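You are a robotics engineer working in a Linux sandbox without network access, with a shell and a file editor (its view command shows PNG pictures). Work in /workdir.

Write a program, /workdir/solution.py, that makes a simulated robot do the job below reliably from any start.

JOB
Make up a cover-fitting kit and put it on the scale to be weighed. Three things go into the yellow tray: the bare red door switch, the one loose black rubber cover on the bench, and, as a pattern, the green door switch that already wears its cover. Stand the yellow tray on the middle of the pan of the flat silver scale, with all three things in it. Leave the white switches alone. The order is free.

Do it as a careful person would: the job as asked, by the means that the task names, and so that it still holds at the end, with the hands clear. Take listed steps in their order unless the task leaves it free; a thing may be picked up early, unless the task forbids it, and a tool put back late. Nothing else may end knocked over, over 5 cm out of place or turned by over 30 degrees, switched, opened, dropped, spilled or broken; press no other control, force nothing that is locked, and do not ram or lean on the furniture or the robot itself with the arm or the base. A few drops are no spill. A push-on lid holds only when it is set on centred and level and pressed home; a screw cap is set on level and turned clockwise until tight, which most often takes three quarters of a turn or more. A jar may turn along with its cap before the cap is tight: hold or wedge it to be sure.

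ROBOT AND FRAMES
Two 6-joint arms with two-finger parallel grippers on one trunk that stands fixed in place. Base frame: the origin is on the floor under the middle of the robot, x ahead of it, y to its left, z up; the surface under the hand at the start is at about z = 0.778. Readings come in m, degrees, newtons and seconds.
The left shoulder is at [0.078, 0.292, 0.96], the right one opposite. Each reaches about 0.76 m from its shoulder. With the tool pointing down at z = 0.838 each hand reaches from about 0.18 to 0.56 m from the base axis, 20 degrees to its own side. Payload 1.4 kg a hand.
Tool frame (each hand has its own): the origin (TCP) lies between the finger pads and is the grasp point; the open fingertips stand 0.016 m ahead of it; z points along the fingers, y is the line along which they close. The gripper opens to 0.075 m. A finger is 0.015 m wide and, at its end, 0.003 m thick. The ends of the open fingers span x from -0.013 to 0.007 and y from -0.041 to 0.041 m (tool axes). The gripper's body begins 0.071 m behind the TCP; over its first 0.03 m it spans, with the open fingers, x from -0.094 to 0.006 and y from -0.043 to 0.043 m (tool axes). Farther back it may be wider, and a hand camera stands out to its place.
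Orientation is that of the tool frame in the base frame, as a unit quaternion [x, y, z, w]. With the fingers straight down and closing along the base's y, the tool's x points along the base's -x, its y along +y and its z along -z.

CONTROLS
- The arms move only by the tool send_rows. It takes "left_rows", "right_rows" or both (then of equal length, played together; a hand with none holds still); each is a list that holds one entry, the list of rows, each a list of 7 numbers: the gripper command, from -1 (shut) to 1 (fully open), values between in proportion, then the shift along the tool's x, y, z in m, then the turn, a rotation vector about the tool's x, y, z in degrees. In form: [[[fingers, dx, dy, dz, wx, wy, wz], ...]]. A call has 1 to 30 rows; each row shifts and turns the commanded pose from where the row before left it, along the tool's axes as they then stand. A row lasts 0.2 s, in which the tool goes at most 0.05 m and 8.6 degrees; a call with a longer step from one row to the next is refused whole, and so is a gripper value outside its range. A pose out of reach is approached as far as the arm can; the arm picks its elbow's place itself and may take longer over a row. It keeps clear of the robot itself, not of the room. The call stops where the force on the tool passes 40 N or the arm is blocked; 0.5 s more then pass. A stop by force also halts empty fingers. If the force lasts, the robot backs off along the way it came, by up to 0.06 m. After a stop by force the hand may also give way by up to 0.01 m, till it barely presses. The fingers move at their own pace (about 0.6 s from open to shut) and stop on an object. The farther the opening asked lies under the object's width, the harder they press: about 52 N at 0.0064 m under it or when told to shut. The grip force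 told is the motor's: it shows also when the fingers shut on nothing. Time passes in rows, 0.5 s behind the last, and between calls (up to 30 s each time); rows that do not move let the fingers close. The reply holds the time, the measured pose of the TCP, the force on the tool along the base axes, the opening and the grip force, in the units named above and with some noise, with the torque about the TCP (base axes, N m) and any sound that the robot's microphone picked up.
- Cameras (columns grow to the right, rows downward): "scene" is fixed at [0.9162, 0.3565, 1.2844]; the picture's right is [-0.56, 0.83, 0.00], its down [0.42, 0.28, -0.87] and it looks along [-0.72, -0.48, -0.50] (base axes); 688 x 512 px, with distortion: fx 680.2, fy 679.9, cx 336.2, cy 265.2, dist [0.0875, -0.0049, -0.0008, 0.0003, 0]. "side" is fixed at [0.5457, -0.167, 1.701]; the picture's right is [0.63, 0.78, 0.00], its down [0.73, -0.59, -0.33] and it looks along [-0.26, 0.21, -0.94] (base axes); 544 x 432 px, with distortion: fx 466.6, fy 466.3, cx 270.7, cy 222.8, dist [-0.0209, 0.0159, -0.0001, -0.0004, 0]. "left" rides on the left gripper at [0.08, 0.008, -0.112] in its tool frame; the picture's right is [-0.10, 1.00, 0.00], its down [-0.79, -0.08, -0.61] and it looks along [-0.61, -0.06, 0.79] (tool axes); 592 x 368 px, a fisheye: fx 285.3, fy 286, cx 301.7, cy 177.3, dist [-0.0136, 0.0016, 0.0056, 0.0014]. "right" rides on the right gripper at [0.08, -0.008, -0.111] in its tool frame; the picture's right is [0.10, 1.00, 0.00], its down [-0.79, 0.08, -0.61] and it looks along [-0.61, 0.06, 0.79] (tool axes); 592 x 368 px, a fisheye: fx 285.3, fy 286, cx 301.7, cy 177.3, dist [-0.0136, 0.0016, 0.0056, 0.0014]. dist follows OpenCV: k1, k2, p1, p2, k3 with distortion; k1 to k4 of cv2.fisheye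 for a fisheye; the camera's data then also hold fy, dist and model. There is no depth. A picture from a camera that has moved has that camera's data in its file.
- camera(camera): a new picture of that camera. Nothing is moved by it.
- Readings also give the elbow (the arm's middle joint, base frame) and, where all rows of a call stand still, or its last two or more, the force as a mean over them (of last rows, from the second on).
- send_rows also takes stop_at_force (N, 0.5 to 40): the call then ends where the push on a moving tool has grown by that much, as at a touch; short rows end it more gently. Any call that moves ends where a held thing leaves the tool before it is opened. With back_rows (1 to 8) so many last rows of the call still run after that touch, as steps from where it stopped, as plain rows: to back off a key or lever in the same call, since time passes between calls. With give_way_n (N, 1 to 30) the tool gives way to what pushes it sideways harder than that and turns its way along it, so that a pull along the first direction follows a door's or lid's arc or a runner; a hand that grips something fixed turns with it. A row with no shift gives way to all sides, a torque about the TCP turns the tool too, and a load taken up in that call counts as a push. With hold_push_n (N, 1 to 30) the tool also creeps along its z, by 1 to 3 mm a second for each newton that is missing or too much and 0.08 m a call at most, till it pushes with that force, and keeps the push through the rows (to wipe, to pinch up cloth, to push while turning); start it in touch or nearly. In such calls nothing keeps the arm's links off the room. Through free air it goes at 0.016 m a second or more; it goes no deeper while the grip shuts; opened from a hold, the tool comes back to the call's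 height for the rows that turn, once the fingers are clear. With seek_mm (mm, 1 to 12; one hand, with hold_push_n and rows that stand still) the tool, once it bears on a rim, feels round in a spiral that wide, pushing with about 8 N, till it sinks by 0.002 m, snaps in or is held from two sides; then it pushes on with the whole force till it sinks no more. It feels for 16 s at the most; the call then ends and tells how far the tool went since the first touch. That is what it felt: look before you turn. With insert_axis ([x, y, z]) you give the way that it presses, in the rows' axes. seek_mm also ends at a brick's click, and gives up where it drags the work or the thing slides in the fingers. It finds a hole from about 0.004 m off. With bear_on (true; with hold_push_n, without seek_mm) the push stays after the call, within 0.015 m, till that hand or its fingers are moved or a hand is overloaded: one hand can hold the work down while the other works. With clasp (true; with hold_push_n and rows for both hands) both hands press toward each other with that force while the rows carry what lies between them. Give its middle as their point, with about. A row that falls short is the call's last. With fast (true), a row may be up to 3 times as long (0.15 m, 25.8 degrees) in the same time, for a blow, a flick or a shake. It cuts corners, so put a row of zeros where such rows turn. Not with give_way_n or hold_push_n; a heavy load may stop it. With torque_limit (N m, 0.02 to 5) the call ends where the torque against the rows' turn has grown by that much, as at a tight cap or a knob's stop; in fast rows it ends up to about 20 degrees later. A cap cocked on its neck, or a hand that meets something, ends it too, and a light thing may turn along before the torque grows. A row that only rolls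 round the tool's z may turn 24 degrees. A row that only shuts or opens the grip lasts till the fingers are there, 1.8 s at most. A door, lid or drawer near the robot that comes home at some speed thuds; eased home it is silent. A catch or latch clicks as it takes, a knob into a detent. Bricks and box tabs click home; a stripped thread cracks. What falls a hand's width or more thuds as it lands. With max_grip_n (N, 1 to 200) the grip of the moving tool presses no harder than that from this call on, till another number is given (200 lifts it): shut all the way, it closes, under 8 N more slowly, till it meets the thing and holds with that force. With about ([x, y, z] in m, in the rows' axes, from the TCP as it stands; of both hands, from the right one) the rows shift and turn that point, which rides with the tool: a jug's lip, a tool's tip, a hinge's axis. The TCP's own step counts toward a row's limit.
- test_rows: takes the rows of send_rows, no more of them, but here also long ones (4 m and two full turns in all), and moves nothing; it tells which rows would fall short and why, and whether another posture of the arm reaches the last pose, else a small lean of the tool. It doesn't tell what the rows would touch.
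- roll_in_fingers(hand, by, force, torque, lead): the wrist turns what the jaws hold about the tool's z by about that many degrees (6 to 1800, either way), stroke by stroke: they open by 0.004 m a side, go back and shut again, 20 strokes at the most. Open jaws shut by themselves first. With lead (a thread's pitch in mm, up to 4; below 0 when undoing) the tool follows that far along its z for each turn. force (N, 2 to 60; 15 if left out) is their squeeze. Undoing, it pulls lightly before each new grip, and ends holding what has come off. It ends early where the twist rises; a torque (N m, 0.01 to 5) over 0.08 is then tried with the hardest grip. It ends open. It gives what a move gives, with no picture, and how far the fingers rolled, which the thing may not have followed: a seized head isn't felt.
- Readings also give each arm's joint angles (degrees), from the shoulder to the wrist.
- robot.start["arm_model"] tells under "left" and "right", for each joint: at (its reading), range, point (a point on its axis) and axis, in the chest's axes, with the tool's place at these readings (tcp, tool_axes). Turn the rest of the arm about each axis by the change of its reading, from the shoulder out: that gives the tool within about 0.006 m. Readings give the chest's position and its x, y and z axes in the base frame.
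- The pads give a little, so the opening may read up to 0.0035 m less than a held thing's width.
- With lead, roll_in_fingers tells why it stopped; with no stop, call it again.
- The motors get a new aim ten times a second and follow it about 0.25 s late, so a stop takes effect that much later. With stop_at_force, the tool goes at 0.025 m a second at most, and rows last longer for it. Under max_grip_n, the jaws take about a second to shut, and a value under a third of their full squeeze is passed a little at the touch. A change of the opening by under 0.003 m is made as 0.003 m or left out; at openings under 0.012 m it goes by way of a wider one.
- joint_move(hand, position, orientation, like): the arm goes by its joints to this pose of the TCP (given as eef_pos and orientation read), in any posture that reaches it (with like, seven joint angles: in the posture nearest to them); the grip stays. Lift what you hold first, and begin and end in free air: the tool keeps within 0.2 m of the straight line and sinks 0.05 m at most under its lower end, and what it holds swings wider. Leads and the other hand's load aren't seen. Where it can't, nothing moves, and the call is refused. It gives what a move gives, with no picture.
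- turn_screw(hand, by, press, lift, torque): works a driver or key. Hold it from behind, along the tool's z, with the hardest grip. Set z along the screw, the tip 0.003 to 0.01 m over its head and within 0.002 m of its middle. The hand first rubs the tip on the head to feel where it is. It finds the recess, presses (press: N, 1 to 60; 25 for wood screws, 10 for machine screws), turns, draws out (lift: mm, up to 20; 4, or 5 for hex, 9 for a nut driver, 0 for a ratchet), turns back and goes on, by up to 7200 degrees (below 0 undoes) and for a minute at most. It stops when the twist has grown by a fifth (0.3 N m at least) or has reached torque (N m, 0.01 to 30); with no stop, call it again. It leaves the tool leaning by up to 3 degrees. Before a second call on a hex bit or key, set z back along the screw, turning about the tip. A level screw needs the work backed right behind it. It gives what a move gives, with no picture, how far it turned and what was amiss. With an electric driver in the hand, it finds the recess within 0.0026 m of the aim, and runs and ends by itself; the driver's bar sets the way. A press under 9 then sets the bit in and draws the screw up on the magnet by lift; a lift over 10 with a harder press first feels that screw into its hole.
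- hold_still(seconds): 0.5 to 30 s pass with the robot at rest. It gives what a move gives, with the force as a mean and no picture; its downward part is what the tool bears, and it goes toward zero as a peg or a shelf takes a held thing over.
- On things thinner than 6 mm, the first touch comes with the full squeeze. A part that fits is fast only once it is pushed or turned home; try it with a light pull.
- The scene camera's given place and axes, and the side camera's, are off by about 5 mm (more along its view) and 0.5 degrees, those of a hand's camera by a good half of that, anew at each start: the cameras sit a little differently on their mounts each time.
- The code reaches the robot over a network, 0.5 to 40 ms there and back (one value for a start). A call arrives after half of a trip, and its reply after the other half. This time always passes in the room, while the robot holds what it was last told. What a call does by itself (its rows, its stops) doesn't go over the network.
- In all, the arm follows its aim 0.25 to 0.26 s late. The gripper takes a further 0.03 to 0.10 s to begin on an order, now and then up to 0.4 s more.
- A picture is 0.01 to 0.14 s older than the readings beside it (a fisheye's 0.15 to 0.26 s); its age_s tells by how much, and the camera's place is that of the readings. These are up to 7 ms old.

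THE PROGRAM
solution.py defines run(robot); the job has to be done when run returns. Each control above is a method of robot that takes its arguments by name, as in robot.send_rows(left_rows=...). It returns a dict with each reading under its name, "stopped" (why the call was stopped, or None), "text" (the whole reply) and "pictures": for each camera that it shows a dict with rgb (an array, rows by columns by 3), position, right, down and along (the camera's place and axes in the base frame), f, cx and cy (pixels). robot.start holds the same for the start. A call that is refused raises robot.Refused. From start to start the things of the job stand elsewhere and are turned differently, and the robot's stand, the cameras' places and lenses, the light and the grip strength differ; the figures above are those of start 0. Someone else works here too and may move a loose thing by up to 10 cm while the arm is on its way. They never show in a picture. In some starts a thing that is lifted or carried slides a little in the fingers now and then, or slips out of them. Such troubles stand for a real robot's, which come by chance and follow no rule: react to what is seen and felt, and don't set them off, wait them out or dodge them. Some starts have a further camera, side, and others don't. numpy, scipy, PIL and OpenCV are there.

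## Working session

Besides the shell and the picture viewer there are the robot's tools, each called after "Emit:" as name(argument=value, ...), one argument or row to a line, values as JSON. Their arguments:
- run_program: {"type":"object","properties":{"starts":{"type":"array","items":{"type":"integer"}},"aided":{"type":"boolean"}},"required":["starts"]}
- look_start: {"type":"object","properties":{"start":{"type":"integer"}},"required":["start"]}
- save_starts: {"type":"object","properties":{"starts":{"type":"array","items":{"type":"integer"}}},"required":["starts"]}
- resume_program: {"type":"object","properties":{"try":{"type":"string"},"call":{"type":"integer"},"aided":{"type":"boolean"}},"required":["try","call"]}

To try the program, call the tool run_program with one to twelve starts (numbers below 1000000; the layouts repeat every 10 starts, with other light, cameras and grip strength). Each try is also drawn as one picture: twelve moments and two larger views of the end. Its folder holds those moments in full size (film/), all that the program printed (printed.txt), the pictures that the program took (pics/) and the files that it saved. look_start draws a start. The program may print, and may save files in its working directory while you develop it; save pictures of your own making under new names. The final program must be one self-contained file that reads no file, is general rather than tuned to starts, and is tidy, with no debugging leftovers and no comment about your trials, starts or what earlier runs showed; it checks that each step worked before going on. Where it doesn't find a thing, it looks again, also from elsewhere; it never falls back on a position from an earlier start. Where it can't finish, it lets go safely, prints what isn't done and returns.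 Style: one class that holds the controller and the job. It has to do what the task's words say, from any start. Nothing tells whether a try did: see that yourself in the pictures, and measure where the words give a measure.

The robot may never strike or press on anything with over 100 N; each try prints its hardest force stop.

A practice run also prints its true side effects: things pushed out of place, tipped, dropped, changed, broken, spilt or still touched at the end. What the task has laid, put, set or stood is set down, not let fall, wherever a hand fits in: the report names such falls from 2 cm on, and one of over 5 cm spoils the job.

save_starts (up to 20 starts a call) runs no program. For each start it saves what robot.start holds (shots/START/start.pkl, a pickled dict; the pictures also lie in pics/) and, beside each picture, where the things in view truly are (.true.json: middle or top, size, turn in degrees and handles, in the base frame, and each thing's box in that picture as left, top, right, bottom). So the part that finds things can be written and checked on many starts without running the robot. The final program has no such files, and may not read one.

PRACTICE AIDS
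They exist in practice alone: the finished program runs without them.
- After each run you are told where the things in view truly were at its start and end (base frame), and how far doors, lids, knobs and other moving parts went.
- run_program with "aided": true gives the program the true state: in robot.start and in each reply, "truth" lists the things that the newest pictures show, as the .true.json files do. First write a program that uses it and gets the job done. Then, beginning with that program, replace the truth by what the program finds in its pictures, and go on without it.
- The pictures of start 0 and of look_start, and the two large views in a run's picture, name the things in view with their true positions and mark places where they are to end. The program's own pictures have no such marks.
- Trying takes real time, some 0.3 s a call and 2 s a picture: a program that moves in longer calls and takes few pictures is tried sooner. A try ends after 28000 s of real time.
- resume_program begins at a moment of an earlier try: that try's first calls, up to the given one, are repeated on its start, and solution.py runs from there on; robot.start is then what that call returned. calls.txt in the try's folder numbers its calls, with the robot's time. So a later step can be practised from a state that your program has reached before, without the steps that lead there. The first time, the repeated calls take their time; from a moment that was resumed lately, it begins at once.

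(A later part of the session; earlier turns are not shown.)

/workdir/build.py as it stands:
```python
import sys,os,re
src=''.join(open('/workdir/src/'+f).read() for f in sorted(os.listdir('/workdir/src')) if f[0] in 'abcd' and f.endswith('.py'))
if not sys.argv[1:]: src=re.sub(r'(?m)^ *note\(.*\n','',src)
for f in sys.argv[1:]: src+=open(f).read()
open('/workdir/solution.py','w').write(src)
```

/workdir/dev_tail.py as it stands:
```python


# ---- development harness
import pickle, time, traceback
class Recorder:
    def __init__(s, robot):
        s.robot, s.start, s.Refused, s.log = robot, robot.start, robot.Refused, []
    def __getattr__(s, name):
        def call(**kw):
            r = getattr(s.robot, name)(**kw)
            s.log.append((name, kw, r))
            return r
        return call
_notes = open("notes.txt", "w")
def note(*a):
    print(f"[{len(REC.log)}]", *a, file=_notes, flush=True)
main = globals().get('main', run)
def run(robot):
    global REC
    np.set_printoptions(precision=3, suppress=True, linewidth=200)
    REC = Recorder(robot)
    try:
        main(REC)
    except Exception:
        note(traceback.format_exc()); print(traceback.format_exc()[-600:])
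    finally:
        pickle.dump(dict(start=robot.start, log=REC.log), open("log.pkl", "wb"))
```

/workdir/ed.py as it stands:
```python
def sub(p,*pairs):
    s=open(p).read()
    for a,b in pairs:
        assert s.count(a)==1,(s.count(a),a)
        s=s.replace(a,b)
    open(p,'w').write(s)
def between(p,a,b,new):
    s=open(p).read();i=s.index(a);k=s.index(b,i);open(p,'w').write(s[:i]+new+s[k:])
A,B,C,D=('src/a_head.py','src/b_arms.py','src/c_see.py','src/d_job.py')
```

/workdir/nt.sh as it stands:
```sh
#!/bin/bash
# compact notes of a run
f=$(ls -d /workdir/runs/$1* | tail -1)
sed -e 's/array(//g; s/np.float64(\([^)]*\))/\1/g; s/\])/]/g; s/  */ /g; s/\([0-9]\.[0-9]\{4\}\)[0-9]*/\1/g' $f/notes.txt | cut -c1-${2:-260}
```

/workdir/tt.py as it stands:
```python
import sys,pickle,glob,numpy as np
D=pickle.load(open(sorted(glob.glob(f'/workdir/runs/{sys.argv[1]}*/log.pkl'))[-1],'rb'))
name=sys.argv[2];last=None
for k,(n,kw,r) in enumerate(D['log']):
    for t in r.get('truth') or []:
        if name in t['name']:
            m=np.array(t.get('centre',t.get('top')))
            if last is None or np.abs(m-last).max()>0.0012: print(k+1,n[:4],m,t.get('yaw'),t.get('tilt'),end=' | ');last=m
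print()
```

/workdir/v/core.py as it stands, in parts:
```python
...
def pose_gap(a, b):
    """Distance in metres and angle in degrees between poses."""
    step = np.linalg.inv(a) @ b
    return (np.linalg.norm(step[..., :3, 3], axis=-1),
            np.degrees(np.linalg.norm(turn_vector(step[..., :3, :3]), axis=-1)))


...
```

View /workdir/v/a.png

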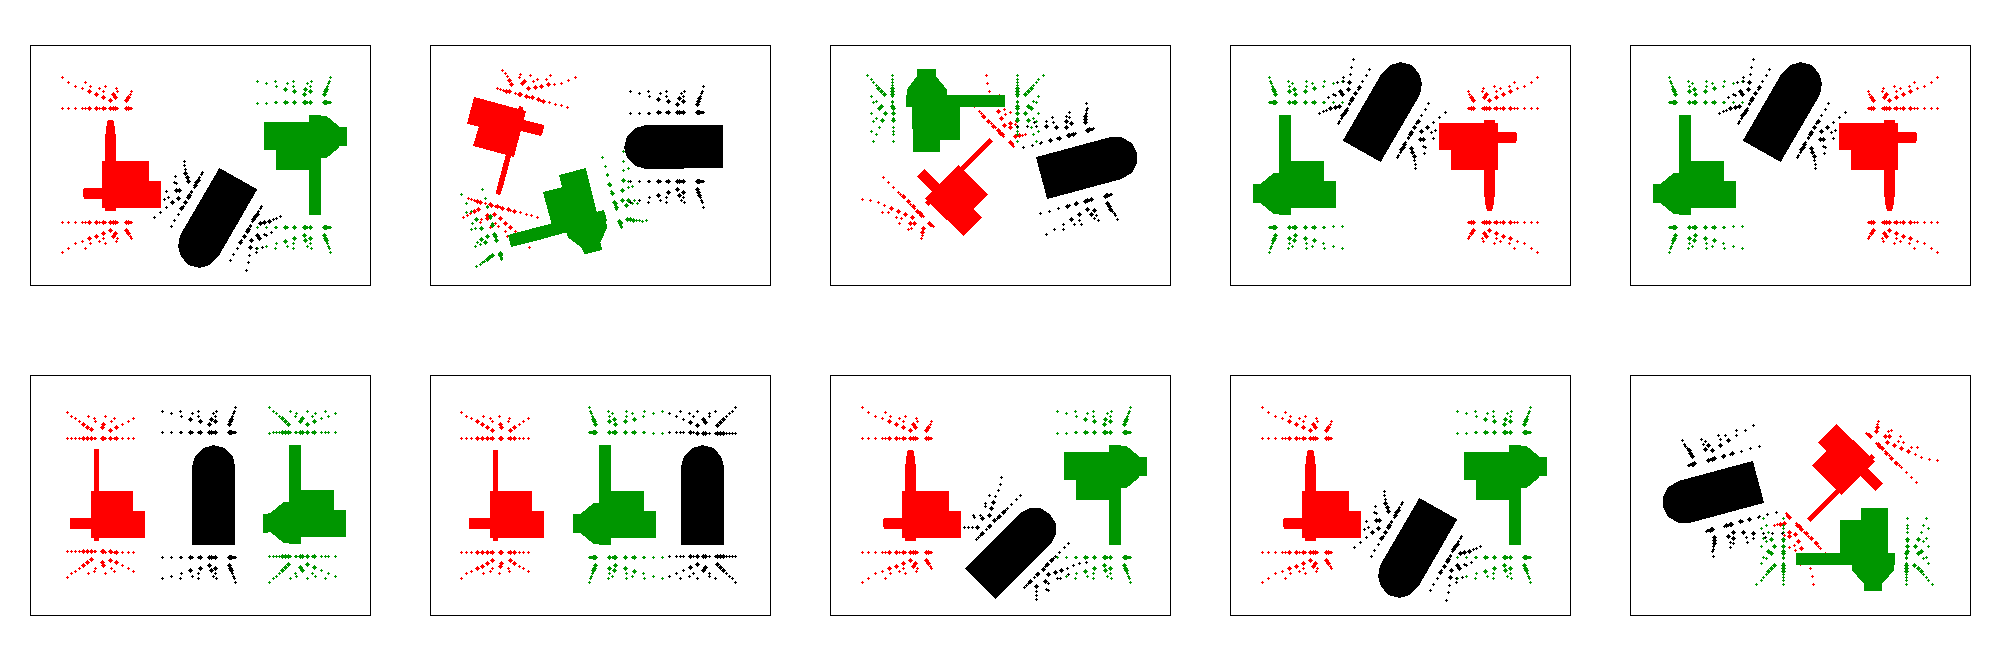

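```bash
cd /workdir && export OMP_NUM_THREADS=1; python - <<'E'
from ed import *
between(D,'''            if grasp.cost > lowest - 1 or len(tried)''','''                tried.append(grasp)''','''            if grasp.cost > lowest - 1.5:
                break
            alike = [other for other in tried if other.width == grasp.width]
            if len(alike) < (16 if best is None else 6) and all(
                    grasp.hand != other.hand or pose_gap(grasp.pose, other.pose)[1] > 14 for other in alike):
''')
E
python t8.py 0 1 2 3 4 5 6 7 8 9 | cut -c1-170 | awk '{ if ($2=="tray") next; printf "%s ", $0 ~ /None/ ? "NONE" : $NF}'
```

```text
3.4 7.1 2.1 3.1 6.7 1.9 2.5 2.1 2.2 3.0 6.7 2.1 3.0 6.8 2.1 1.4 8.5 1.7 3.1 7.8 1.9 3.3 7.3 2.3 3.2 5.8 2.2 2.6 2.2 1.7 
```

View /workdir/v/a.png

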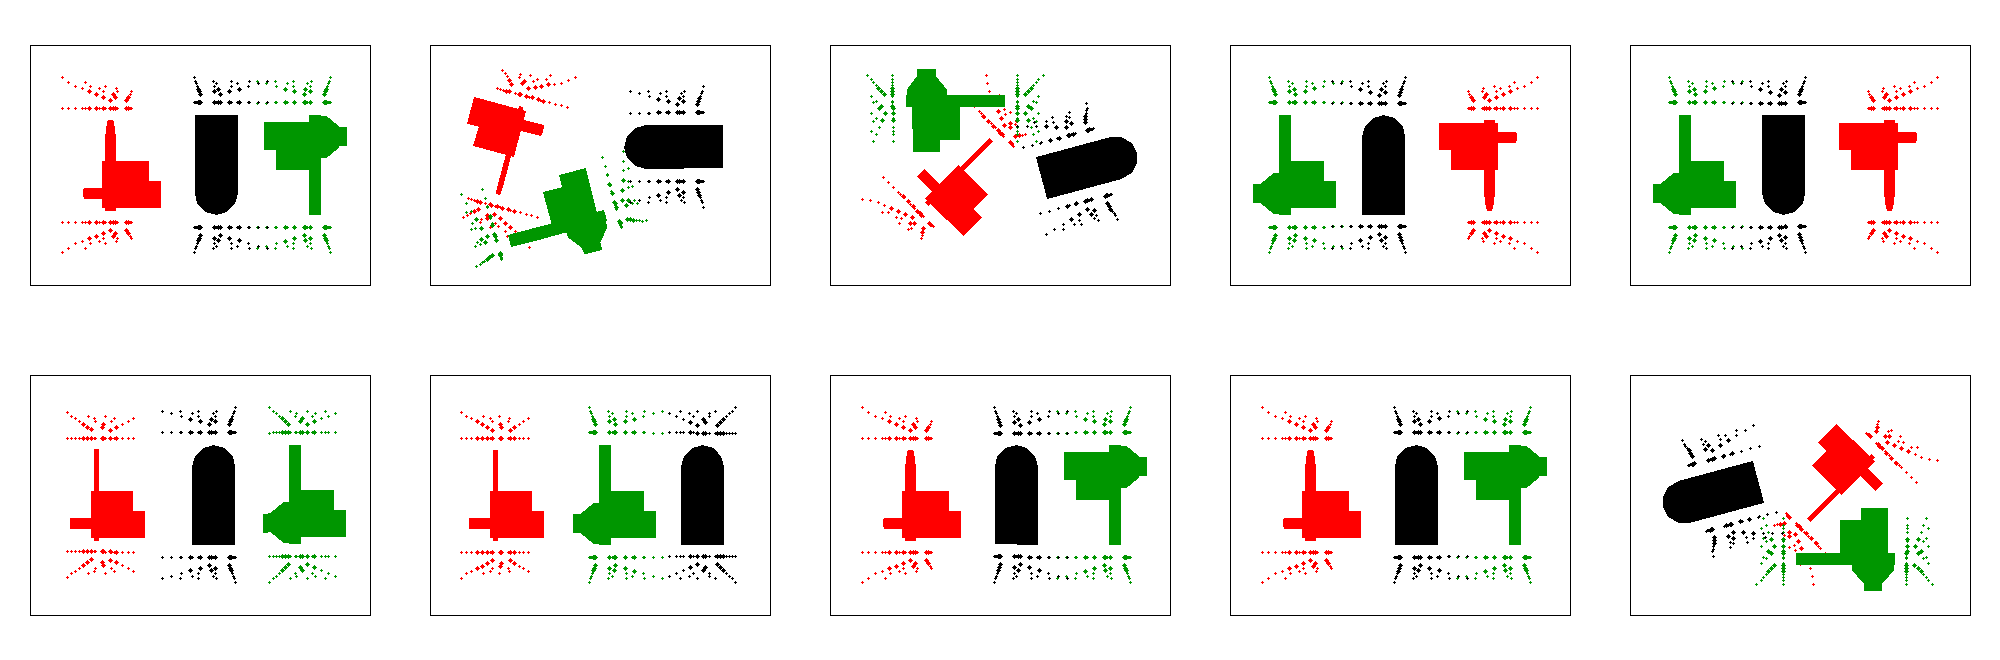

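```bash
cd /workdir && cat > dev_slip.py <<'E'


# ---- development only: fakes slips by opening the fingers in mid-carry
class Slipper:
    def __init__(s, robot):
        s.robot, s.start, s.Refused = robot, robot.start, robot.Refused
        s.rng = np.random.default_rng(int(robot.start["pictures"]["left"]["rgb"].astype(np.int64).sum()))
        s.plan = set(s.rng.choice(5, 2, replace=False)); s.hold = -1; s.left = None
    def camera(s, **kw): return s.robot.camera(**kw)
    def send_rows(s, **kw):
        key = "left_rows" if "left_rows" in kw else "right_rows"
        rows = kw[key][0]
        if rows[0][0] > -1: s.left = None
        if "max_grip_n" in kw:
            s.hold += 1
            s.left = int(s.rng.integers(5, 30)) if s.hold in s.plan else None
        elif s.left is not None and "stop_at_force" not in kw:
            if s.left < len(rows):
                m, s.left = max(1, s.left), None
                r = s.robot.send_rows(**{key: [rows[:m]]})
                w = r[key[:-4] + "opening"]
                s.robot.send_rows(**{key: [[[min(1, 2 * (w + 0.012) / 0.075 - 1)] + [0] * 6] * 2]})
                r = dict(s.robot.send_rows(**{key: [[[-1] + [0] * 6] * 3]}))
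                print("FAKE SLIP", w, r[key[:-4] + "eef_pos"]); note("FAKE SLIP", w, r[key[:-4] + "eef_pos"])
                r["stopped"] = "left the tool"
                return r
            s.left -= len(rows)
        return s.robot.send_rows(**kw)
_run = run
def run(robot): _run(Slipper(robot))
E
python build.py dev_tail.py dev_slip.py
```

```text
(no output)
```

Emit:
run_program(
  starts=[100,101,102,103,105,106],
  aided=true,
)

```text
start 100: the program ran to its end; ended at 573 s after 379 calls; force stops 0; side effects: none; picture: runs/010_start100/film.png
truly, at the start (base frame, m): red master switch middle [0.572, 0.046, 0.788], turned -90.0 degrees; yellow rework tray middle [0.457, 0.075, 0.802], turned -92.0 degrees; new rubber cover middle [0.268, 0.062, 0.786], turned 112.0 degrees; green master switch middle [0.341, 0.086, 0.789], turned -90.0 degrees; parts scale pan top [0.448, -0.14, 0.796], turned -90.0 degrees; rubber cover middle [0.324, 0.086, 0.789], turned -90.0 degrees; parts scale tare button middle [0.344, -0.195, 0.797], slid to -0.0 (shut 0.0, open 0.002); cover's boot middle [0.273, 0.049, 0.796], slid to 0.0 (shut 0.0, open 0.004); parts scale middle [0.43, -0.14, 0.787], turned -90.0 degrees; rubber cover middle [0.564, 0.151, 0.791], turned -90.0 degrees; covered door switch middle [0.581, 0.151, 0.791], turned -90.0 degrees; switch plunger middle [0.552, 0.06, 0.789], slid to 0.0 (shut 0.0, open 0.001); rubber cover middle [0.609, 0.143, 0.791], turned -90.0 degrees; covered door switch middle [0.626, 0.143, 0.791], turned -90.0 degrees; bare door switch middle [0.555, 0.431, 0.798], turned -52.0 degrees; bare door switch middle [0.599, 0.358, 0.788], turned -33.0 degrees
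truly, at the end (base frame, m): red master switch middle [0.45, -0.187, 0.808], turned -165.0 degrees; yellow rework tray middle [0.442, -0.14, 0.818], turned -90.0 degrees; new rubber cover middle [0.455, -0.137, 0.808], turned 45.0 degrees; green master switch middle [0.44, -0.095, 0.811], turned 178.0 degrees; parts scale pan top [0.448, -0.14, 0.796], turned -90.0 degrees; parts scale tare button middle [0.344, -0.195, 0.797], slid to -0.0 (shut 0.0, open 0.002); cover's boot middle [0.446, -0.147, 0.818], slid to 0.0 (shut 0.0, open 0.004); switch plunger middle [0.459, -0.164, 0.809], slid to 0.0 (shut 0.0, open 0.001); parts scale middle [0.43, -0.14, 0.787], turned -90.0 degrees; rubber cover middle [0.441, -0.078, 0.811], turned 178.0 degrees; switch plunger middle [0.535, 0.437, 0.786], slid to 0.0001 (shut 0.0, open 0.008); bare door switch middle [0.555, 0.431, 0.798], turned -52.0 degrees; switch plunger middle [0.565, 0.474, 0.789], slid to 0.0 (shut 0.0, open 0.008); bare door switch middle [0.575, 0.448, 0.788], turned 169.0 degrees; switch plunger middle [0.585, 0.426, 0.789], slid to 0.0 (shut 0.0, open 0.008); switch plunger middle [0.599, 0.417, 0.81], slid to 0.0 (shut 0.0, open 0.008)
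truly, parts that move: parts scale tare button slides from 0 (shut) to 2 (open) mm: -0 at the start, -0 to -0 on the way, -0 at the end; cover's boot slides from 0 (shut) to 4 (open) mm: 0 at the start, 0 to 0 on the way, 0 at the end; switch plunger slides from 0 (shut) to 1 (open) mm: 0 at the start, 0 to 0 on the way, 0 at the end; switch plunger slides from 0 (shut) to 8 (open) mm: 0.1 at the start, 0 to 0.1 on the way, 0 at the end; tester's air valve turns from 0 (shut) to 90 (open) degrees: 90 at the start, 90 to 90 on the way, 90 at the end; tester's power switch turns from 0 (shut) to 90 (open) degrees: 90 at the start, 90 to 90 on the way, 90 at the end; count reset button slides from 0 (shut) to 4 (open) mm: -0 at the start, -0 to -0 on the way, -0 at the end; start button slides from 0 (shut) to 4 (open) mm: -0 at the start, -0 to -0 on the way, -0 at the end
FAKE SLIP 0.0024 [0.4574, -0.0094, 0.8602]
Setback with the tray: the right hand was stopped: left the tool.
FAKE SLIP 0.0024 [0.4484, -0.1073, 0.8441]
Setback with the tray: the right hand was stopped: left the tool.
Setback with the red switch: the red switch is not where it was.
Setback with the red switch: the red switch is not where it was.
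The tray stands on the middle of the pan with all three things in it.

start 101: the program ran to its end; ended at 545 s after 365 calls; force stops 0; side effects: none; picture: runs/010_start101/film.png
truly, at the start (base frame, m): red master switch middle [0.572, -0.004, 0.788], turned -90.0 degrees; yellow rework tray middle [0.469, 0.097, 0.802], turned 89.0 degrees; new rubber cover middle [0.302, -0.049, 0.786], turned -4.0 degrees; green master switch middle [0.341, 0.036, 0.789], turned -90.0 degrees; parts scale pan top [0.448, -0.19, 0.796], turned -90.0 degrees; cover's boot middle [0.288, -0.048, 0.796], slid to 0.0 (shut 0.0, open 0.004); rubber cover middle [0.324, 0.036, 0.789], turned -90.0 degrees; parts scale tare button middle [0.344, -0.245, 0.797], slid to -0.0 (shut 0.0, open 0.002); parts scale middle [0.43, -0.19, 0.787], turned -90.0 degrees; rubber cover middle [0.564, 0.101, 0.791], turned -90.0 degrees; switch plunger middle [0.552, 0.01, 0.789], slid to 0.0 (shut 0.0, open 0.001); covered door switch middle [0.581, 0.101, 0.791], turned -90.0 degrees; rubber cover middle [0.609, 0.093, 0.791], turned -90.0 degrees; covered door switch middle [0.626, 0.093, 0.791], turned -90.0 degrees
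truly, at the end (base frame, m): red master switch middle [0.463, -0.233, 0.808], turned -68.0 degrees; yellow rework tray middle [0.444, -0.187, 0.818], turned 91.0 degrees; new rubber cover middle [0.436, -0.145, 0.808], turned -74.0 degrees; green master switch middle [0.427, -0.209, 0.811], turned -89.0 degrees; parts scale pan top [0.448, -0.19, 0.796], turned -90.0 degrees; parts scale tare button middle [0.344, -0.245, 0.797], slid to -0.0 (shut 0.0, open 0.002); rubber cover middle [0.41, -0.209, 0.811], turned -89.0 degrees; switch plunger middle [0.44, -0.227, 0.809], slid to 0.0 (shut 0.0, open 0.001); cover's boot middle [0.433, -0.132, 0.818], slid to 0.0 (shut 0.0, open 0.004); parts scale middle [0.43, -0.19, 0.787], turned -90.0 degrees; bare door switch middle [0.555, 0.381, 0.798], turned -52.0 degrees; bare door switch middle [0.575, 0.398, 0.788], turned 169.0 degrees; bare door switch middle [0.587, 0.432, 0.788], turned 75.0 degrees; switch plunger middle [0.599, 0.367, 0.81], slid to 0.0 (shut 0.0, open 0.008); bare door switch middle [0.598, 0.349, 0.805], turned -63.0 degrees; switch plunger middle [0.599, 0.331, 0.797], slid to 0.0 (shut 0.0, open 0.008)
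truly, parts that move: cover's boot slides from 0 (shut) to 4 (open) mm: 0 at the start, 0 to 0 on the way, 0 at the end; parts scale tare button slides from 0 (shut) to 2 (open) mm: -0 at the start, -0 to -0 on the way, -0 at the end; switch plunger slides from 0 (shut) to 1 (open) mm: 0 at the start, 0 to 1 on the way, 0 at the end; switch plunger slides from 0 (shut) to 8 (open) mm: 0 at the start, 0 to 0.1 on the way, 0 at the end; tester's air valve turns from 0 (shut) to 90 (open) degrees: 90 at the start, 90 to 90 on the way, 90 at the end; tester's power switch turns from 0 (shut) to 90 (open) degrees: 90 at the start, 90 to 90 on the way, 90 at the end; start button slides from 0 (shut) to 4 (open) mm: -0 at the start, -0 to -0 on the way, -0 at the end; count reset button slides from 0 (shut) to 4 (open) mm: -0 at the start, -0 to -0 on the way, -0 at the end
FAKE SLIP 0.0023 [0.4673, 0.0233, 0.8675]
Setback with the tray: the right hand was stopped: left the tool.
FAKE SLIP 0.0023 [0.4407, -0.2635, 0.8588]
Setback with the tray: the right hand was stopped: left the tool.
While putting back: the right hand was stopped: stopped in row 6 (right hand): the held thing left the tool; the commanded pose is now the measured one.
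Setback with the red switch: there is no way to take the red switch.
The tray stands on the middle of the pan with all three things in it.

start 102: the program ran to its end; ended at 427 s after 277 calls; force stops 1, the hardest at 40 N; side effects: none; picture: runs/010_start102/film.png
truly, at the start (base frame, m): red master switch middle [0.622, 0.046, 0.788], turned -90.0 degrees; yellow rework tray middle [0.49, 0.06, 0.8], turned -90.0 degrees; new rubber cover middle [0.336, 0.07, 0.786], turned -104.0 degrees; green master switch middle [0.391, 0.086, 0.789], turned -90.0 degrees; parts scale pan top [0.498, -0.14, 0.796], turned -90.0 degrees; cover's boot middle [0.339, 0.083, 0.796], slid to 0.0 (shut 0.0, open 0.004); rubber cover middle [0.374, 0.086, 0.789], turned -90.0 degrees; parts scale tare button middle [0.394, -0.195, 0.797], slid to -0.0 (shut 0.0, open 0.002); parts scale middle [0.48, -0.14, 0.787], turned -90.0 degrees; switch plunger middle [0.602, 0.06, 0.789], slid to 0.0 (shut 0.0, open 0.001); cover's boot middle [0.604, 0.165, 0.791], slid to 0.0 (shut 0.0, open 0.004); rubber cover middle [0.614, 0.151, 0.791], turned -90.0 degrees; covered door switch middle [0.631, 0.151, 0.791], turned -90.0 degrees
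truly, at the end (base frame, m): red master switch middle [0.516, -0.181, 0.808], turned -34.0 degrees; yellow rework tray middle [0.494, -0.139, 0.818], turned -90.0 degrees; new rubber cover middle [0.505, -0.094, 0.808], turned 90.0 degrees; green master switch middle [0.465, -0.151, 0.809], turned 154.0 degrees; parts scale pan top [0.498, -0.14, 0.796], turned -90.0 degrees; parts scale tare button middle [0.394, -0.195, 0.797], slid to -0.0 (shut 0.0, open 0.002); rubber cover middle [0.472, -0.136, 0.812], turned 154.0 degrees; switch plunger middle [0.494, -0.189, 0.809], slid to 0.0 (shut 0.0, open 0.001); cover's boot middle [0.505, -0.108, 0.818], slid to 0.0 (shut 0.0, open 0.004); parts scale middle [0.48, -0.14, 0.787], turned -90.0 degrees; bare door switch middle [0.605, 0.431, 0.798], turned -52.0 degrees; bare door switch middle [0.625, 0.448, 0.788], turned 169.0 degrees; switch plunger middle [0.649, 0.417, 0.81], slid to 0.0 (shut 0.0, open 0.008); bare door switch middle [0.649, 0.358, 0.788], turned -33.0 degrees; bare door switch middle [0.648, 0.399, 0.805], turned -63.0 degrees; bare door switch middle [0.637, 0.482, 0.788], turned 75.0 degrees
truly, parts that move: cover's boot slides from 0 (shut) to 4 (open) mm: 0 at the start, 0 to 0 on the way, 0 at the end; parts scale tare button slides from 0 (shut) to 2 (open) mm: -0 at the start, -0 to -0 on the way, -0 at the end; switch plunger slides from 0 (shut) to 1 (open) mm: 0 at the start, 0 to 0 on the way, 0 at the end; switch plunger slides from 0 (shut) to 8 (open) mm: 0 at the start, 0 to 0.1 on the way, 0 at the end; tester's air valve turns from 0 (shut) to 90 (open) degrees: 90 at the start, 90 to 90 on the way, 90 at the end; count reset button slides from 0 (shut) to 4 (open) mm: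 -0 at the start, -0 to -0 on the way, -0 at the end; tester's power switch turns from 0 (shut) to 90 (open) degrees: 90 at the start, 90 to 90 on the way, 90 at the end
FAKE SLIP 0.0133 [0.5726, 0.0114, 0.8963]
Setback with the red switch: the left hand was stopped: left the tool.
FAKE SLIP 0.0494 [0.4345, -0.0302, 0.8848]
Setback with the green switch: the right hand was stopped: left the tool.
The tray stands on the middle of the pan with all three things in it.

start 103: the program ran to its end; ended at 474 s after 317 calls; force stops 0; side effects: none; picture: runs/010_start103/film.png
truly, at the start (base frame, m): red master switch middle [0.572, 0.046, 0.788], turned -90.0 degrees; yellow rework tray middle [0.46, 0.078, 0.802], turned 93.0 degrees; new rubber cover middle [0.261, 0.019, 0.786], turned 100.0 degrees; green master switch middle [0.341, 0.086, 0.789], turned -90.0 degrees; parts scale pan top [0.448, -0.14, 0.796], turned -90.0 degrees; cover's boot middle [0.314, 0.1, 0.789], slid to 0.0 (shut 0.0, open 0.004); rubber cover middle [0.324, 0.086, 0.789], turned -90.0 degrees; cover's boot middle [0.263, 0.005, 0.796], slid to 0.0 (shut 0.0, open 0.004); parts scale tare button middle [0.344, -0.195, 0.797], slid to -0.0 (shut 0.0, open 0.002); parts scale middle [0.43, -0.14, 0.787], turned -90.0 degrees; cover's boot middle [0.554, 0.165, 0.791], slid to 0.0 (shut 0.0, open 0.004); rubber cover middle [0.564, 0.151, 0.791], turned -90.0 degrees; switch plunger middle [0.552, 0.06, 0.789], slid to 0.0 (shut 0.0, open 0.001); covered door switch middle [0.581, 0.151, 0.791], turned -90.0 degrees; cover's boot middle [0.599, 0.157, 0.791], slid to 0.0 (shut 0.0, open 0.004); rubber cover middle [0.609, 0.143, 0.791], turned -90.0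 degrees
truly, at the end (base frame, m): red master switch middle [0.465, -0.186, 0.808], turned -130.0 degrees; yellow rework tray middle [0.444, -0.135, 0.818], turned 91.0 degrees; new rubber cover middle [0.441, -0.098, 0.808], turned 90.0 degrees; green master switch middle [0.436, -0.158, 0.811], turned -90.0 degrees; parts scale pan top [0.448, -0.14, 0.796], turned -90.0 degrees; cover's boot middle [0.409, -0.145, 0.811], slid to 0.0 (shut 0.0, open 0.004); parts scale tare button middle [0.344, -0.195, 0.797], slid to -0.0 (shut 0.0, open 0.002); rubber cover middle [0.419, -0.158, 0.811], turned -90.0 degrees; cover's boot middle [0.441, -0.111, 0.818], slid to 0.0 (shut 0.0, open 0.004); switch plunger middle [0.459, -0.163, 0.809], slid to 0.0 (shut 0.0, open 0.001); parts scale middle [0.43, -0.14, 0.787], turned -90.0 degrees; bare door switch middle [0.555, 0.431, 0.798], turned -52.0 degrees; bare door switch middle [0.575, 0.448, 0.788], turned 169.0 degrees; switch plunger middle [0.599, 0.417, 0.81], slid to 0.0 (shut 0.0, open 0.008); bare door switch middle [0.599, 0.358, 0.788], turned -33.0 degrees; bare door switch middle [0.598, 0.399, 0.805], turned -63.0 degrees
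truly, parts that move: cover's boot slides from 0 (shut) to 4 (open) mm: 0 at the start, 0 to 0 on the way, 0 at the end; parts scale tare button slides from 0 (shut) to 2 (open) mm: -0 at the start, -0 to -0 on the way, -0 at the end; switch plunger slides from 0 (shut) to 1 (open) mm: 0 at the start, 0 to 0 on the way, 0 at the end; switch plunger slides from 0 (shut) to 8 (open) mm: 0 at the start, 0 to 0.1 on the way, 0 at the end; tester's air valve turns from 0 (shut) to 90 (open) degrees: 90 at the start, 90 to 90 on the way, 90 at the end; count reset button slides from 0 (shut) to 4 (open) mm: -0 at the start, -0 to -0 on the way, -0 at the end; start button slides from 0 (shut) to 4 (open) mm: -0 at the start, -0 to -0 on the way, -0 at the end; tester's power switch turns from 0 (shut) to 90 (open) degrees: 90 at the start, 90 to 90 on the way, 90 at the end
FAKE SLIP 0.0023 [0.3863, -0.1515, 0.8573]
Setback with the tray: the right hand was stopped: left the tool.
FAKE SLIP 0.0441 [0.5573, 0.0507, 0.8706]
Setback with the red switch: the red switch did not come up with the fingers.
The tray stands on the middle of the pan with all three things in it.

start 105: the program ran to its end; ended at 448 s after 278 calls; force stops 0; side effects: none; picture: runs/010_start105/film.png
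truly, at the start (base frame, m): red master switch middle [0.572, 0.096, 0.788], turned -90.0 degrees; yellow rework tray middle [0.44, 0.11, 0.8], turned -90.0 degrees; new rubber cover middle [0.301, 0.022, 0.786], turned 175.0 degrees; green master switch middle [0.341, 0.136, 0.789], turned -90.0 degrees; parts scale pan top [0.448, -0.09, 0.796], turned -90.0 degrees; cover's boot middle [0.314, 0.15, 0.789], slid to 0.0 (shut 0.0, open 0.004); rubber cover middle [0.324, 0.136, 0.789], turned -90.0 degrees; cover's boot middle [0.315, 0.021, 0.796], slid to 0.0 (shut 0.0, open 0.004); parts scale tare button middle [0.344, -0.145, 0.797], slid to -0.0 (shut 0.0, open 0.002); parts scale middle [0.43, -0.09, 0.787], turned -90.0 degrees; switch plunger middle [0.552, 0.11, 0.789], slid to 0.0 (shut 0.0, open 0.001); rubber cover middle [0.564, 0.201, 0.791], turned -90.0 degrees; covered door switch middle [0.581, 0.201, 0.791], turned -90.0 degrees; cover's boot middle [0.599, 0.207, 0.791], slid to 0.0 (shut 0.0, open 0.004); rubber cover middle [0.609, 0.193, 0.791], turned -90.0 degrees; covered door switch middle [0.626, 0.193, 0.791], turned -90.0 degrees
truly, at the end (base frame, m): red master switch middle [0.442, -0.037, 0.808], turned -178.0 degrees; yellow rework tray middle [0.445, -0.093, 0.818], turned -89.0 degrees; new rubber cover middle [0.445, -0.143, 0.808], turned 180.0 degrees; green master switch middle [0.446, -0.076, 0.811], turned 31.0 degrees; parts scale pan top [0.448, -0.09, 0.796], turned -90.0 degrees; parts scale tare button middle [0.344, -0.145, 0.797], slid to -0.0 (shut 0.0, open 0.002); cover's boot middle [0.448, -0.106, 0.811], slid to 0.0 (shut 0.0, open 0.004); rubber cover middle [0.455, -0.09, 0.811], turned 31.0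 degrees; parts scale middle [0.43, -0.09, 0.787], turned -90.0 degrees; cover's boot middle [0.461, -0.144, 0.803], slid to 0.0001 (shut 0.0, open 0.004); switch plunger middle [0.457, -0.056, 0.809], slid to 0.0 (shut 0.0, open 0.001); bare door switch middle [0.555, 0.481, 0.798], turned -52.0 degrees; cover's boot middle [0.554, 0.215, 0.791], slid to 0.0 (shut 0.0, open 0.004); rubber cover middle [0.564, 0.201, 0.791], turned -90.0 degrees; bare door switch middle [0.599, 0.408, 0.788], turned -33.0 degrees; switch plunger middle [0.599, 0.467, 0.81], slid to 0.0 (shut 0.0, open 0.008)
truly, parts that move: cover's boot slides from 0 (shut) to 4 (open) mm: 0 at the start, 0 to 0.1 on the way, 0 at the end; parts scale tare button slides from 0 (shut) to 2 (open) mm: -0 at the start, -0 to -0 on the way, -0 at the end; switch plunger slides from 0 (shut) to 1 (open) mm: 0 at the start, 0 to 0 on the way, 0 at the end; tester's air valve turns from 0 (shut) to 90 (open) degrees: 90 at the start, 90 to 90 on the way, 90 at the end; switch plunger slides from 0 (shut) to 8 (open) mm: 0 at the start, 0 to 0.1 on the way, 0 at the end; count reset button slides from 0 (shut) to 4 (open) mm: -0 at the start, -0 to -0 on the way, -0 at the end; start button slides from 0 (shut) to 4 (open) mm: -0 at the start, -0 to -0 on the way, -0 at the end; tester's power switch turns from 0 (shut) to 90 (open) degrees: 90 at the start, 90 to 90 on the way, 90 at the end
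FAKE SLIP 0.0441 [0.5533, 0.085, 0.8815]
Setback with the red switch: the left hand was stopped: left the tool.
FAKE SLIP 0.0221 [0.3443, -0.0116, 0.8931]
Setback with the rubber cover: the right hand was stopped: left the tool.
The tray stands on the middle of the pan with all three things in it.

start 106: the program ran to its end; ended at 452 s after 302 calls; force stops 0; side effects: none; picture: runs/010_start106/film.png
truly, at the start (base frame, m): red master switch middle [0.572, 0.046, 0.788], turned -90.0 degrees; yellow rework tray middle [0.454, 0.084, 0.802], turned -71.0 degrees; new rubber cover middle [0.295, 0.159, 0.786], turned 105.0 degrees; green master switch middle [0.341, 0.086, 0.789], turned -90.0 degrees; parts scale pan top [0.448, -0.14, 0.796], turned -90.0 degrees; cover's boot middle [0.299, 0.146, 0.796], slid to 0.0 (shut 0.0, open 0.004); cover's boot middle [0.314, 0.1, 0.789], slid to 0.0 (shut 0.0, open 0.004); rubber cover middle [0.324, 0.086, 0.789], turned -90.0 degrees; parts scale tare button middle [0.344, -0.195, 0.797], slid to -0.0 (shut 0.0, open 0.002); parts scale middle [0.43, -0.14, 0.787], turned -90.0 degrees; rubber cover middle [0.564, 0.151, 0.791], turned -90.0 degrees; covered door switch middle [0.581, 0.151, 0.791], turned -90.0 degrees; cover's boot middle [0.599, 0.157, 0.791], slid to 0.0 (shut 0.0, open 0.004); rubber cover middle [0.609, 0.143, 0.791], turned -90.0 degrees; covered door switch middle [0.626, 0.143, 0.791], turned -90.0 degrees; bare door switch middle [0.599, 0.358, 0.788], turned -33.0 degrees
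truly, at the end (base frame, m): red master switch middle [0.455, -0.179, 0.808], turned -138.0 degrees; yellow rework tray middle [0.441, -0.138, 0.818], turned -92.0 degrees; new rubber cover middle [0.446, -0.101, 0.808], turned 73.0 degrees; green master switch middle [0.42, -0.162, 0.811], turned -93.0 degrees; parts scale pan top [0.448, -0.14, 0.796], turned -90.0 degrees; parts scale tare button middle [0.344, -0.195, 0.797], slid to -0.0 (shut 0.0, open 0.002); rubber cover middle [0.403, -0.161, 0.811], turned -93.0 degrees; cover's boot middle [0.442, -0.115, 0.818], slid to 0.0 (shut 0.0, open 0.004); switch plunger middle [0.452, -0.155, 0.809], slid to 0.0 (shut 0.0, open 0.001); parts scale middle [0.43, -0.14, 0.787], turned -90.0 degrees; bare door switch middle [0.555, 0.431, 0.798], turned -52.0 degrees; bare door switch middle [0.575, 0.448, 0.788], turned 169.0 degrees; bare door switch middle [0.599, 0.358, 0.788], turned -33.0 degrees; bare door switch middle [0.598, 0.399, 0.805], turned -63.0 degrees; bare door switch middle [0.587, 0.482, 0.788], turned 75.0 degrees; cover's boot middle [0.554, 0.165, 0.791], slid to 0.0 (shut 0.0, open 0.004)
truly, parts that move: cover's boot slides from 0 (shut) to 4 (open) mm: 0 at the start, 0 to 0 on the way, 0 at the end; parts scale tare button slides from 0 (shut) to 2 (open) mm: -0 at the start, -0 to -0 on the way, -0 at the end; tester's power switch turns from 0 (shut) to 90 (open) degrees: 90 at the start, 90 to 90 on the way, 90 at the end; tester's air valve turns from 0 (shut) to 90 (open) degrees: 90 at the start, 90 to 90 on the way, 90 at the end; switch plunger slides from 0 (shut) to 8 (open) mm: 0.1 at the start, 0 to 0.1 on the way, 0.1 at the end; switch plunger slides from 0 (shut)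 to 1 (open) mm: 0 at the start, 0 to 0 on the way, 0 at the end; count reset button slides from 0 (shut) to 4 (open) mm: -0 at the start, -0 to -0 on the way, -0 at the end; start button slides from 0 (shut) to 4 (open) mm: -0 at the start, -0 to -0 on the way, -0 at the end
FAKE SLIP 0.0023 [0.448, 0.0158, 0.8476]
Setback with the tray: the right hand was stopped: left the tool.
FAKE SLIP 0.0023 [0.3868, -0.1486, 0.856]
Setback with the tray: the right hand was stopped: left the tool.
The tray stands on the middle of the pan with all three things in it.
```

```bash
cd /workdir; ./nt.sh 010_start100 200 | grep -v 'button' | awk -F'[][]' '$2>150 && $2<270' | head -40; python tt.py 010_start100 'red master'
```

```text
[153] fit red switch [0.582 0.06 0.786] 0.62 True ([0.572, 0.049, 0.786], -94, 86)
[153] moved 0.0044
[155] fit red switch [0.586 0.062 0.786] 0.45 False ([0.572, 0.051, 0.786], -90, 86)
[155] fit red switch [0.586 0.062 0.786] 0.45 False ([0.572, 0.051, 0.786], -90, 86)
[155] Setback with the red switch: the red switch is not where it was.
[190] fit red switch [0.578 0.06 0.786] 0.75 False ([0.575, 0.049, 0.786], -90, 86)
[190] fit green switch [0.348 0.1 0.786] 0.81 True ([0.342, 0.087, 0.787], -90, 82)
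[190] fit rubber cover [0.27 0.06 0.786] 0.79 True ([0.269, 0.063, 0.785], 114, 0)
[190] fit rubber cover [ 0.308 -0.406 0.786] 0.36 False ([ 0.313, -0.401, 0.786], 156, 45)
[190] fit rubber cover [ 0.318 -0.41 0.786] 0.35 False ([ 0.316, -0.41 , 0.788], 113, 81)
[190] fit rubber cover [ 0.298 -0.402 0.786] 0.49 False ([ 0.306, -0.403, 0.788], -5, 81)
[190] fit rubber cover [0.328 0.09 0.786] 0.71 False ([0.326, 0.087, 0.788], -91, 81)
[190] fit rubber cover [0.576 0.158 0.786] 0.74 False ([0.578, 0.154, 0.785], 99, 0)
[190] fit rubber cover [0.622 0.15 0.786] 0.7 False ([0.616, 0.146, 0.785], -54, 27)
[190] fit rubber cover [0.618 0.14 0.786] 0.68 False ([0.625, 0.146, 0.785], -85, 0)
[190] fit rubber cover [0.624 0.16 0.786] 0.69 False ([0.626, 0.15 , 0.785], 81, 0)
[190] fit rubber cover [0.646 0.404 0.786] 0.48 False ([0.649, 0.41 , 0.785], 48, 22)
[190] fit rubber cover [0.696 0.352 0.786] 0.29 False ([0.712, 0.362, 0.786], 31, 45)
[190] fit rubber cover [0.746 0.306 0.786] 0.58 False ([0.756, 0.308, 0.785], 25, 22)
[190] stock ('tray', ([0.465, 0.075, 0.78 ], 89, 0.5)) ('scale', ([ 0.432, -0.139, 0.778], 1, 0.0)) ('red switch', ([0.575, 0.049, 0.786], -90, 86.3)) ('green switch', ([0.342, 0.087, 0.787], -90, 82.
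[190] grasp red switch left [0.561 0.049 0.795] [ 0.423 0.001 -0.906] [-0.002 1. 0. ] 1.7
[194] fit red switch [0.582 0.06 0.786] 0.64 True ([0.573, 0.049, 0.786], -90, 86)
[194] moved 0.0027
[197] fit red switch [0.588 0.062 0.786] 0.4 False ([0.572, 0.051, 0.786], -90, 86)
[197] fit red switch [0.588 0.062 0.786] 0.4 False ([0.572, 0.051, 0.786], -90, 86)
[197] Setback with the red switch: the red switch is not where it was.
[232] fit red switch [0.578 0.06 0.786] 0.73 False ([0.575, 0.049, 0.786], -90, 86)
[232] fit green switch [0.348 0.1 0.786] 0.82 True ([0.342, 0.087, 0.787], -90, 82)
[232] fit rubber cover [0.27 0.06 0.786] 0.76 True ([0.269, 0.062, 0.785], 113, 0)
[232] fit rubber cover [ 0.304 -0.406 0.786] 0.41 False ([ 0.319, -0.412, 0.788], 119, 81)
[232] fit rubber cover [0.328 0.09 0.786] 0.71 False ([0.326, 0.087, 0.788], -91, 81)
[232] fit rubber cover [0.576 0.158 0.786] 0.78 False ([0.577, 0.153, 0.785], 99, 0)
[232] fit rubber cover [0.62 0.15 0.786] 0.68 False ([0.616, 0.146, 0.785], -54, 27)
[232] fit rubber cover [0.646 0.404 0.786] 0.52 False ([0.648, 0.41 , 0.785], 52, 22)
[232] fit rubber cover [0.746 0.304 0.786] 0.55 False ([0.757, 0.308, 0.785], 26, 22)
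[232] stock ('tray', ([0.465, 0.075, 0.781], 89, 1.1)) ('scale', ([ 0.432, -0.14 , 0.778], 1, 0.0)) ('red switch', ([0.575, 0.049, 0.786], -90, 86.3)) ('green switch', ([0.342, 0.087, 0.787], -90, 82.
[232] grasp green switch left [0.33 0.087 0.794] [ 0.087 -0. -0.996] [0. 1. 0.] 0.0
[237] fit green switch [0.352 0.096 0.786] 0.89 True ([0.343, 0.085, 0.787], -90, 82)
[237] moved 0.0016
[240] fit green switch [0.354 0.098 0.786] 0.92 True ([0.344, 0.087, 0.787], -88, 82)
1 send [0.572 0.046 0.788] -90.0 85 | 351 send [0.573 0.048 0.789] -90.0 85 | 352 send [0.566 0.041 0.789] -90.0 83 | 353 send [0.566 0.042 0.82 ] -90.0 83 | 354 send [0.565 0.041 0.848] -90.0 83 | 355 send [0.553 0.031 0.876] -90.0 84 | 356 send [ 0.45  -0.179  0.871] -165.0 84 | 358 send [ 0.451 -0.185  0.867] -165.0 84 | 359 send [ 0.451 -0.186  0.859] -165.0 84 | 360 send [ 0.45  -0.187  0.853] -165.0 84 | 361 send [ 0.453 -0.186  0.842] -165.0 84 | 362 send [ 0.45  -0.187  0.827] -165.0 84 | 363 send [ 0.45  -0.187  0.819] -165.0 84 | 364 send [ 0.45  -0.187  0.813] -165.0 84 | 365 send [ 0.451 -0.186  0.808] -165.0 85 | 
```

```bash
cd /workdir && ./nt.sh 010_start101 170 | grep -v 'button\| fit ' | awk -F'[][]' '$2>140 && $2<290' | head -40; python tt.py 010_start101 'red master'; echo; grep -n "stopped" runs/010_start102/calls.txt | head -5; ./nt.sh 010_start102 170 | grep -v 'button\| fit ' | awk -F'[][]' '$2>65 && $2<160'
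```

```text
[151] stock ('tray', ([ 0.486, -0.101, 0.789], 90, 4.2)) ('scale', ([ 0.424, -0.189, 0.778], 0, 0.0)) ('red switch', ([ 0.571, -0.009, 0.786], -93, 86.3)) ('green switch'
[151] Setback with the red switch: there is no way to take the red switch.
[185] stock ('tray', ([ 0.484, -0.102, 0.791], 87, 7.7)) ('scale', ([ 0.424, -0.19 , 0.778], 0, 0.0)) ('red switch', ([ 0.571, -0.008, 0.786], -92, 86.3)) ('green switch'
[185] grasp red switch left [0.569 0.003 0.794] [ 0.113 -0.633 -0.766] [ 0.984 0.176 -0. ] 16.0
[190] moved 0.0016
[192] moved 0.0017
[196] left 0.0013 [0.002 0.001 0.001] [-6.4, 4.4, 1.4]
[197] shut 0.0338 19.4
[199] place [ 0.489 -0.14 0.822] [ 0.428 -0.479 -0.766] [ 0.746 0.666 -0. ]
[203] tray moved 0.0080 0.0335
[203] place [ 0.483 -0.137 0.829] [ 0.424 -0.483 -0.766] [ 0.752 0.66 -0. ]
[206] tray moved 0.0069 0.0333
[213] left -0.0037 [-0.001 0. -0.004] [-1.5, 4.2, 1.4] 0.0331
[225] inspect [1.0, 1.0, 1.0, 1.0] [ 0.333 -0.154 1.038]
[225] stock ('tray', ([ 0.481, -0.102, 0.791], 83, 10.6)) ('scale', ([ 0.426, -0.186, 0.778], 0, 0.0)) ('red switch', ([ 0.493, -0.14 , 0.82 ], 29, 63.8)) ('green switch'
[225] grasp green switch right [0.326 0.034 0.794] [ 0.087 -0.001 -0.996] [0.01 1. 0. ] 0.0
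[229] moved 0.0010
[232] moved 0.0010
[236] left -0.0001 [-0.001 -0. -0. ] [-0.8, -0.3, 2.2]
[237] shut 0.0493 20.0
[239] place [ 0.445 -0.12 0.819] [ 0.086 -0.011 -0.996] [ 0.126 0.992 -0. ]
[242] tray moved 0.0034 0.0493
[248] left 2.1673e-05 [-0. -0. 0.] [-0.6, -0.4, 1.8] 0.0493
[259] inspect [1.0, 1.0, 1.0, 1.0] [ 0.334 -0.154 1.036]
[259] stock ('tray', ([ 0.48 , -0.102, 0.792], 83, 10.8)) ('scale', ([ 0.427, -0.186, 0.778], 0, 0.0)) ('red switch', ([ 0.493, -0.139, 0.821], 28, 63.8)) ('green switch'
[259] grasp rubber cover right [ 0.292 -0.051 0.794] [ 0.087 -0.007 -0.996] [ 0.08 0.997 -0. ] 0.0
[262] moved 0.0024
[264] moved 0.0038
[268] left -4.0166e-06 [-0.001 0. -0. ] [-0.5, 1.5, 1.6]
[269] shut 0.022 20.1
[271] place [ 0.476 -0.049 0.808] [ 0.012 -0.086 -0.996] [ 0.991 0.136 -0. ]
[274] tray moved 0.0031 0.022
[280] left 0.0017 [-0. -0. 0.002] [-1.6, -0.8, 1.3] 0.022
1 send [ 0.572 -0.004  0.788] -90.0 85 | 197 send [ 0.571 -0.009  0.788] -98.0 86 | 198 send [ 0.565 -0.007  0.849] -98.0 85 | 199 send [0.548 0.    0.872] -98.0 85 | 200 send [ 0.496 -0.153  0.887] -72.0 89 | 201 send [ 0.494 -0.152  0.864] -72.0 88 | 202 send [ 0.495 -0.153  0.869] -71.0 88 | 204 send [ 0.487 -0.144  0.851] -71.0 88 | 205 send [ 0.491 -0.148  0.873] -72.0 89 | 207 send [ 0.494 -0.152  0.889] -72.0 89 | 208 send [ 0.493 -0.152  0.876] -72.0 88 | 209 send [ 0.493 -0.152  0.863] -72.0 89 | 210 send [ 0.492 -0.151  0.844] -72.0 89 | 211 send [ 0.493 -0.152  0.838] -72.0 89 | 212 send [ 0.493 -0.152  0.826] -71.0 89 | 213 send [ 0.492 -0.151  0.817] -71.0 89 | 214 send [ 0.494 -0.148  0.815] -73.0 83 | 248 send [ 0.494 -0.149  0.813] -74.0 83 | 249 send [ 0.494 -0.149  0.811] -74.0 84 | 250 send [ 0.494 -0.147  0.816] -73.0 83 | 303 send [ 0.494 -0.142  0.815] -74.0 83 | 304 send [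 0.488 -0.145  0.827] -73.0 81 | 305 send [ 0.493 -0.143  0.837] -73.0 82 | 307 send [ 0.494 -0.146  0.837] -74.0 86 | 308 send [ 0.467 -0.224  0.833] -68.0 86 | 310 send [ 0.467 -0.223  0.825] -69.0 87 | 311 send [ 0.465 -0.224  0.822] -69.0 87 | 312 send [ 0.465 -0.224  0.811] -69.0 86 | 313 send [ 0.465 -0.225  0.809] -69.0 86 | 316 send [ 0.463 -0.225  0.808] -69.0 85 | 338 send [ 0.459 -0.227  0.824] -69.0 84 | 339 send [ 0.463 -0.227  0.835] -69.0 85 | 342 send [ 0.465 -0.231  0.833] -67.0 85 | 343 send [ 0.463 -0.234  0.832] -67.0 85 | 345 send [ 0.465 -0.234  0.827] -67.0 85 | 346 send [ 0.464 -0.234  0.818] -67.0 85 | 347 send [ 0.462 -0.234  0.81 ] -67.0 84 | 348 send [ 0.464 -0.233  0.808] -67.0 85 | 

[70] inspect [1.0, 1.0, 1.0, 1.0] [ 0.339 -0.177 1.038]
[70] stock ('tray', ([ 0.485, -0.142, 0.795], 89, 0.1)) ('scale', ([ 0.468, -0.144, 0.778], 0, 0.0)) ('red switch', ([0.614, 0.043, 0.786], -90, 86.3)) ('green switch', (
[70] grasp red switch left [0.598 0.043 0.795] [ 0.574 -0.002 -0.819] [0.004 1. 0. ] 3.1
[74] moved 0.0045
[78] moved 0.0067
[85] left 0.0038 [ 0.003 -0.001 0.004] [2.3, -2.1, 4.0]
[86] shut 0.0426 17.1
[89] place [ 0.458 -0.112 0.823] [ 0.573 -0.01 -0.819] [ 0.018 1. -0. ]
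[89] FAKE SLIP 0.0133 [0.5726, 0.0114, 0.8963]
[90] Setback with the red switch: the left hand was stopped: left the tool.
[124] stock ('tray', ([ 0.485, -0.142, 0.796], 89, 0.7)) ('scale', ([ 0.467, -0.143, 0.778], 0, 0.0)) ('red switch', ([0.605, 0.031, 0.786], 2, 86.3)) ('green switch', ([
[124] grasp red switch right [0.594 0.029 0.794] [ 0.642 0.026 -0.766] [-0.04 0.999 -0. ] 8.5
[127] moved 0.0043
[129] moved 0.0045
[135] left 0.0025 [0.001 0. 0.003] [-12.8, -7.9, 2.8]
[136] shut 0.0269 17.8
[138] place [ 0.497 -0.179 0.822] [ 0.551 -0.331 -0.766] [0.514 0.858 0. ]
[141] tray moved 0.0027 0.0268
[148] left 0.0002 [ 0. -0.001 0. ] [0.3, 0.5, 1.5] 0.0268
[159] inspect [1.0, 1.0, 1.0, 1.0] [ 0.339 -0.18 1.038]
[159] stock ('tray', ([ 0.484, -0.142, 0.796], 89, 0.4)) ('scale', ([ 0.468, -0.144, 0.778], 0, 0.0)) ('red switch', ([ 0.506, -0.186, 0.807], -35, 86.3)) ('green switch'
[159] grasp green switch right [0.368 0.084 0.795] [ 0.174 -0.003 -0.985] [0.015 1. 0. ] 0.1
```

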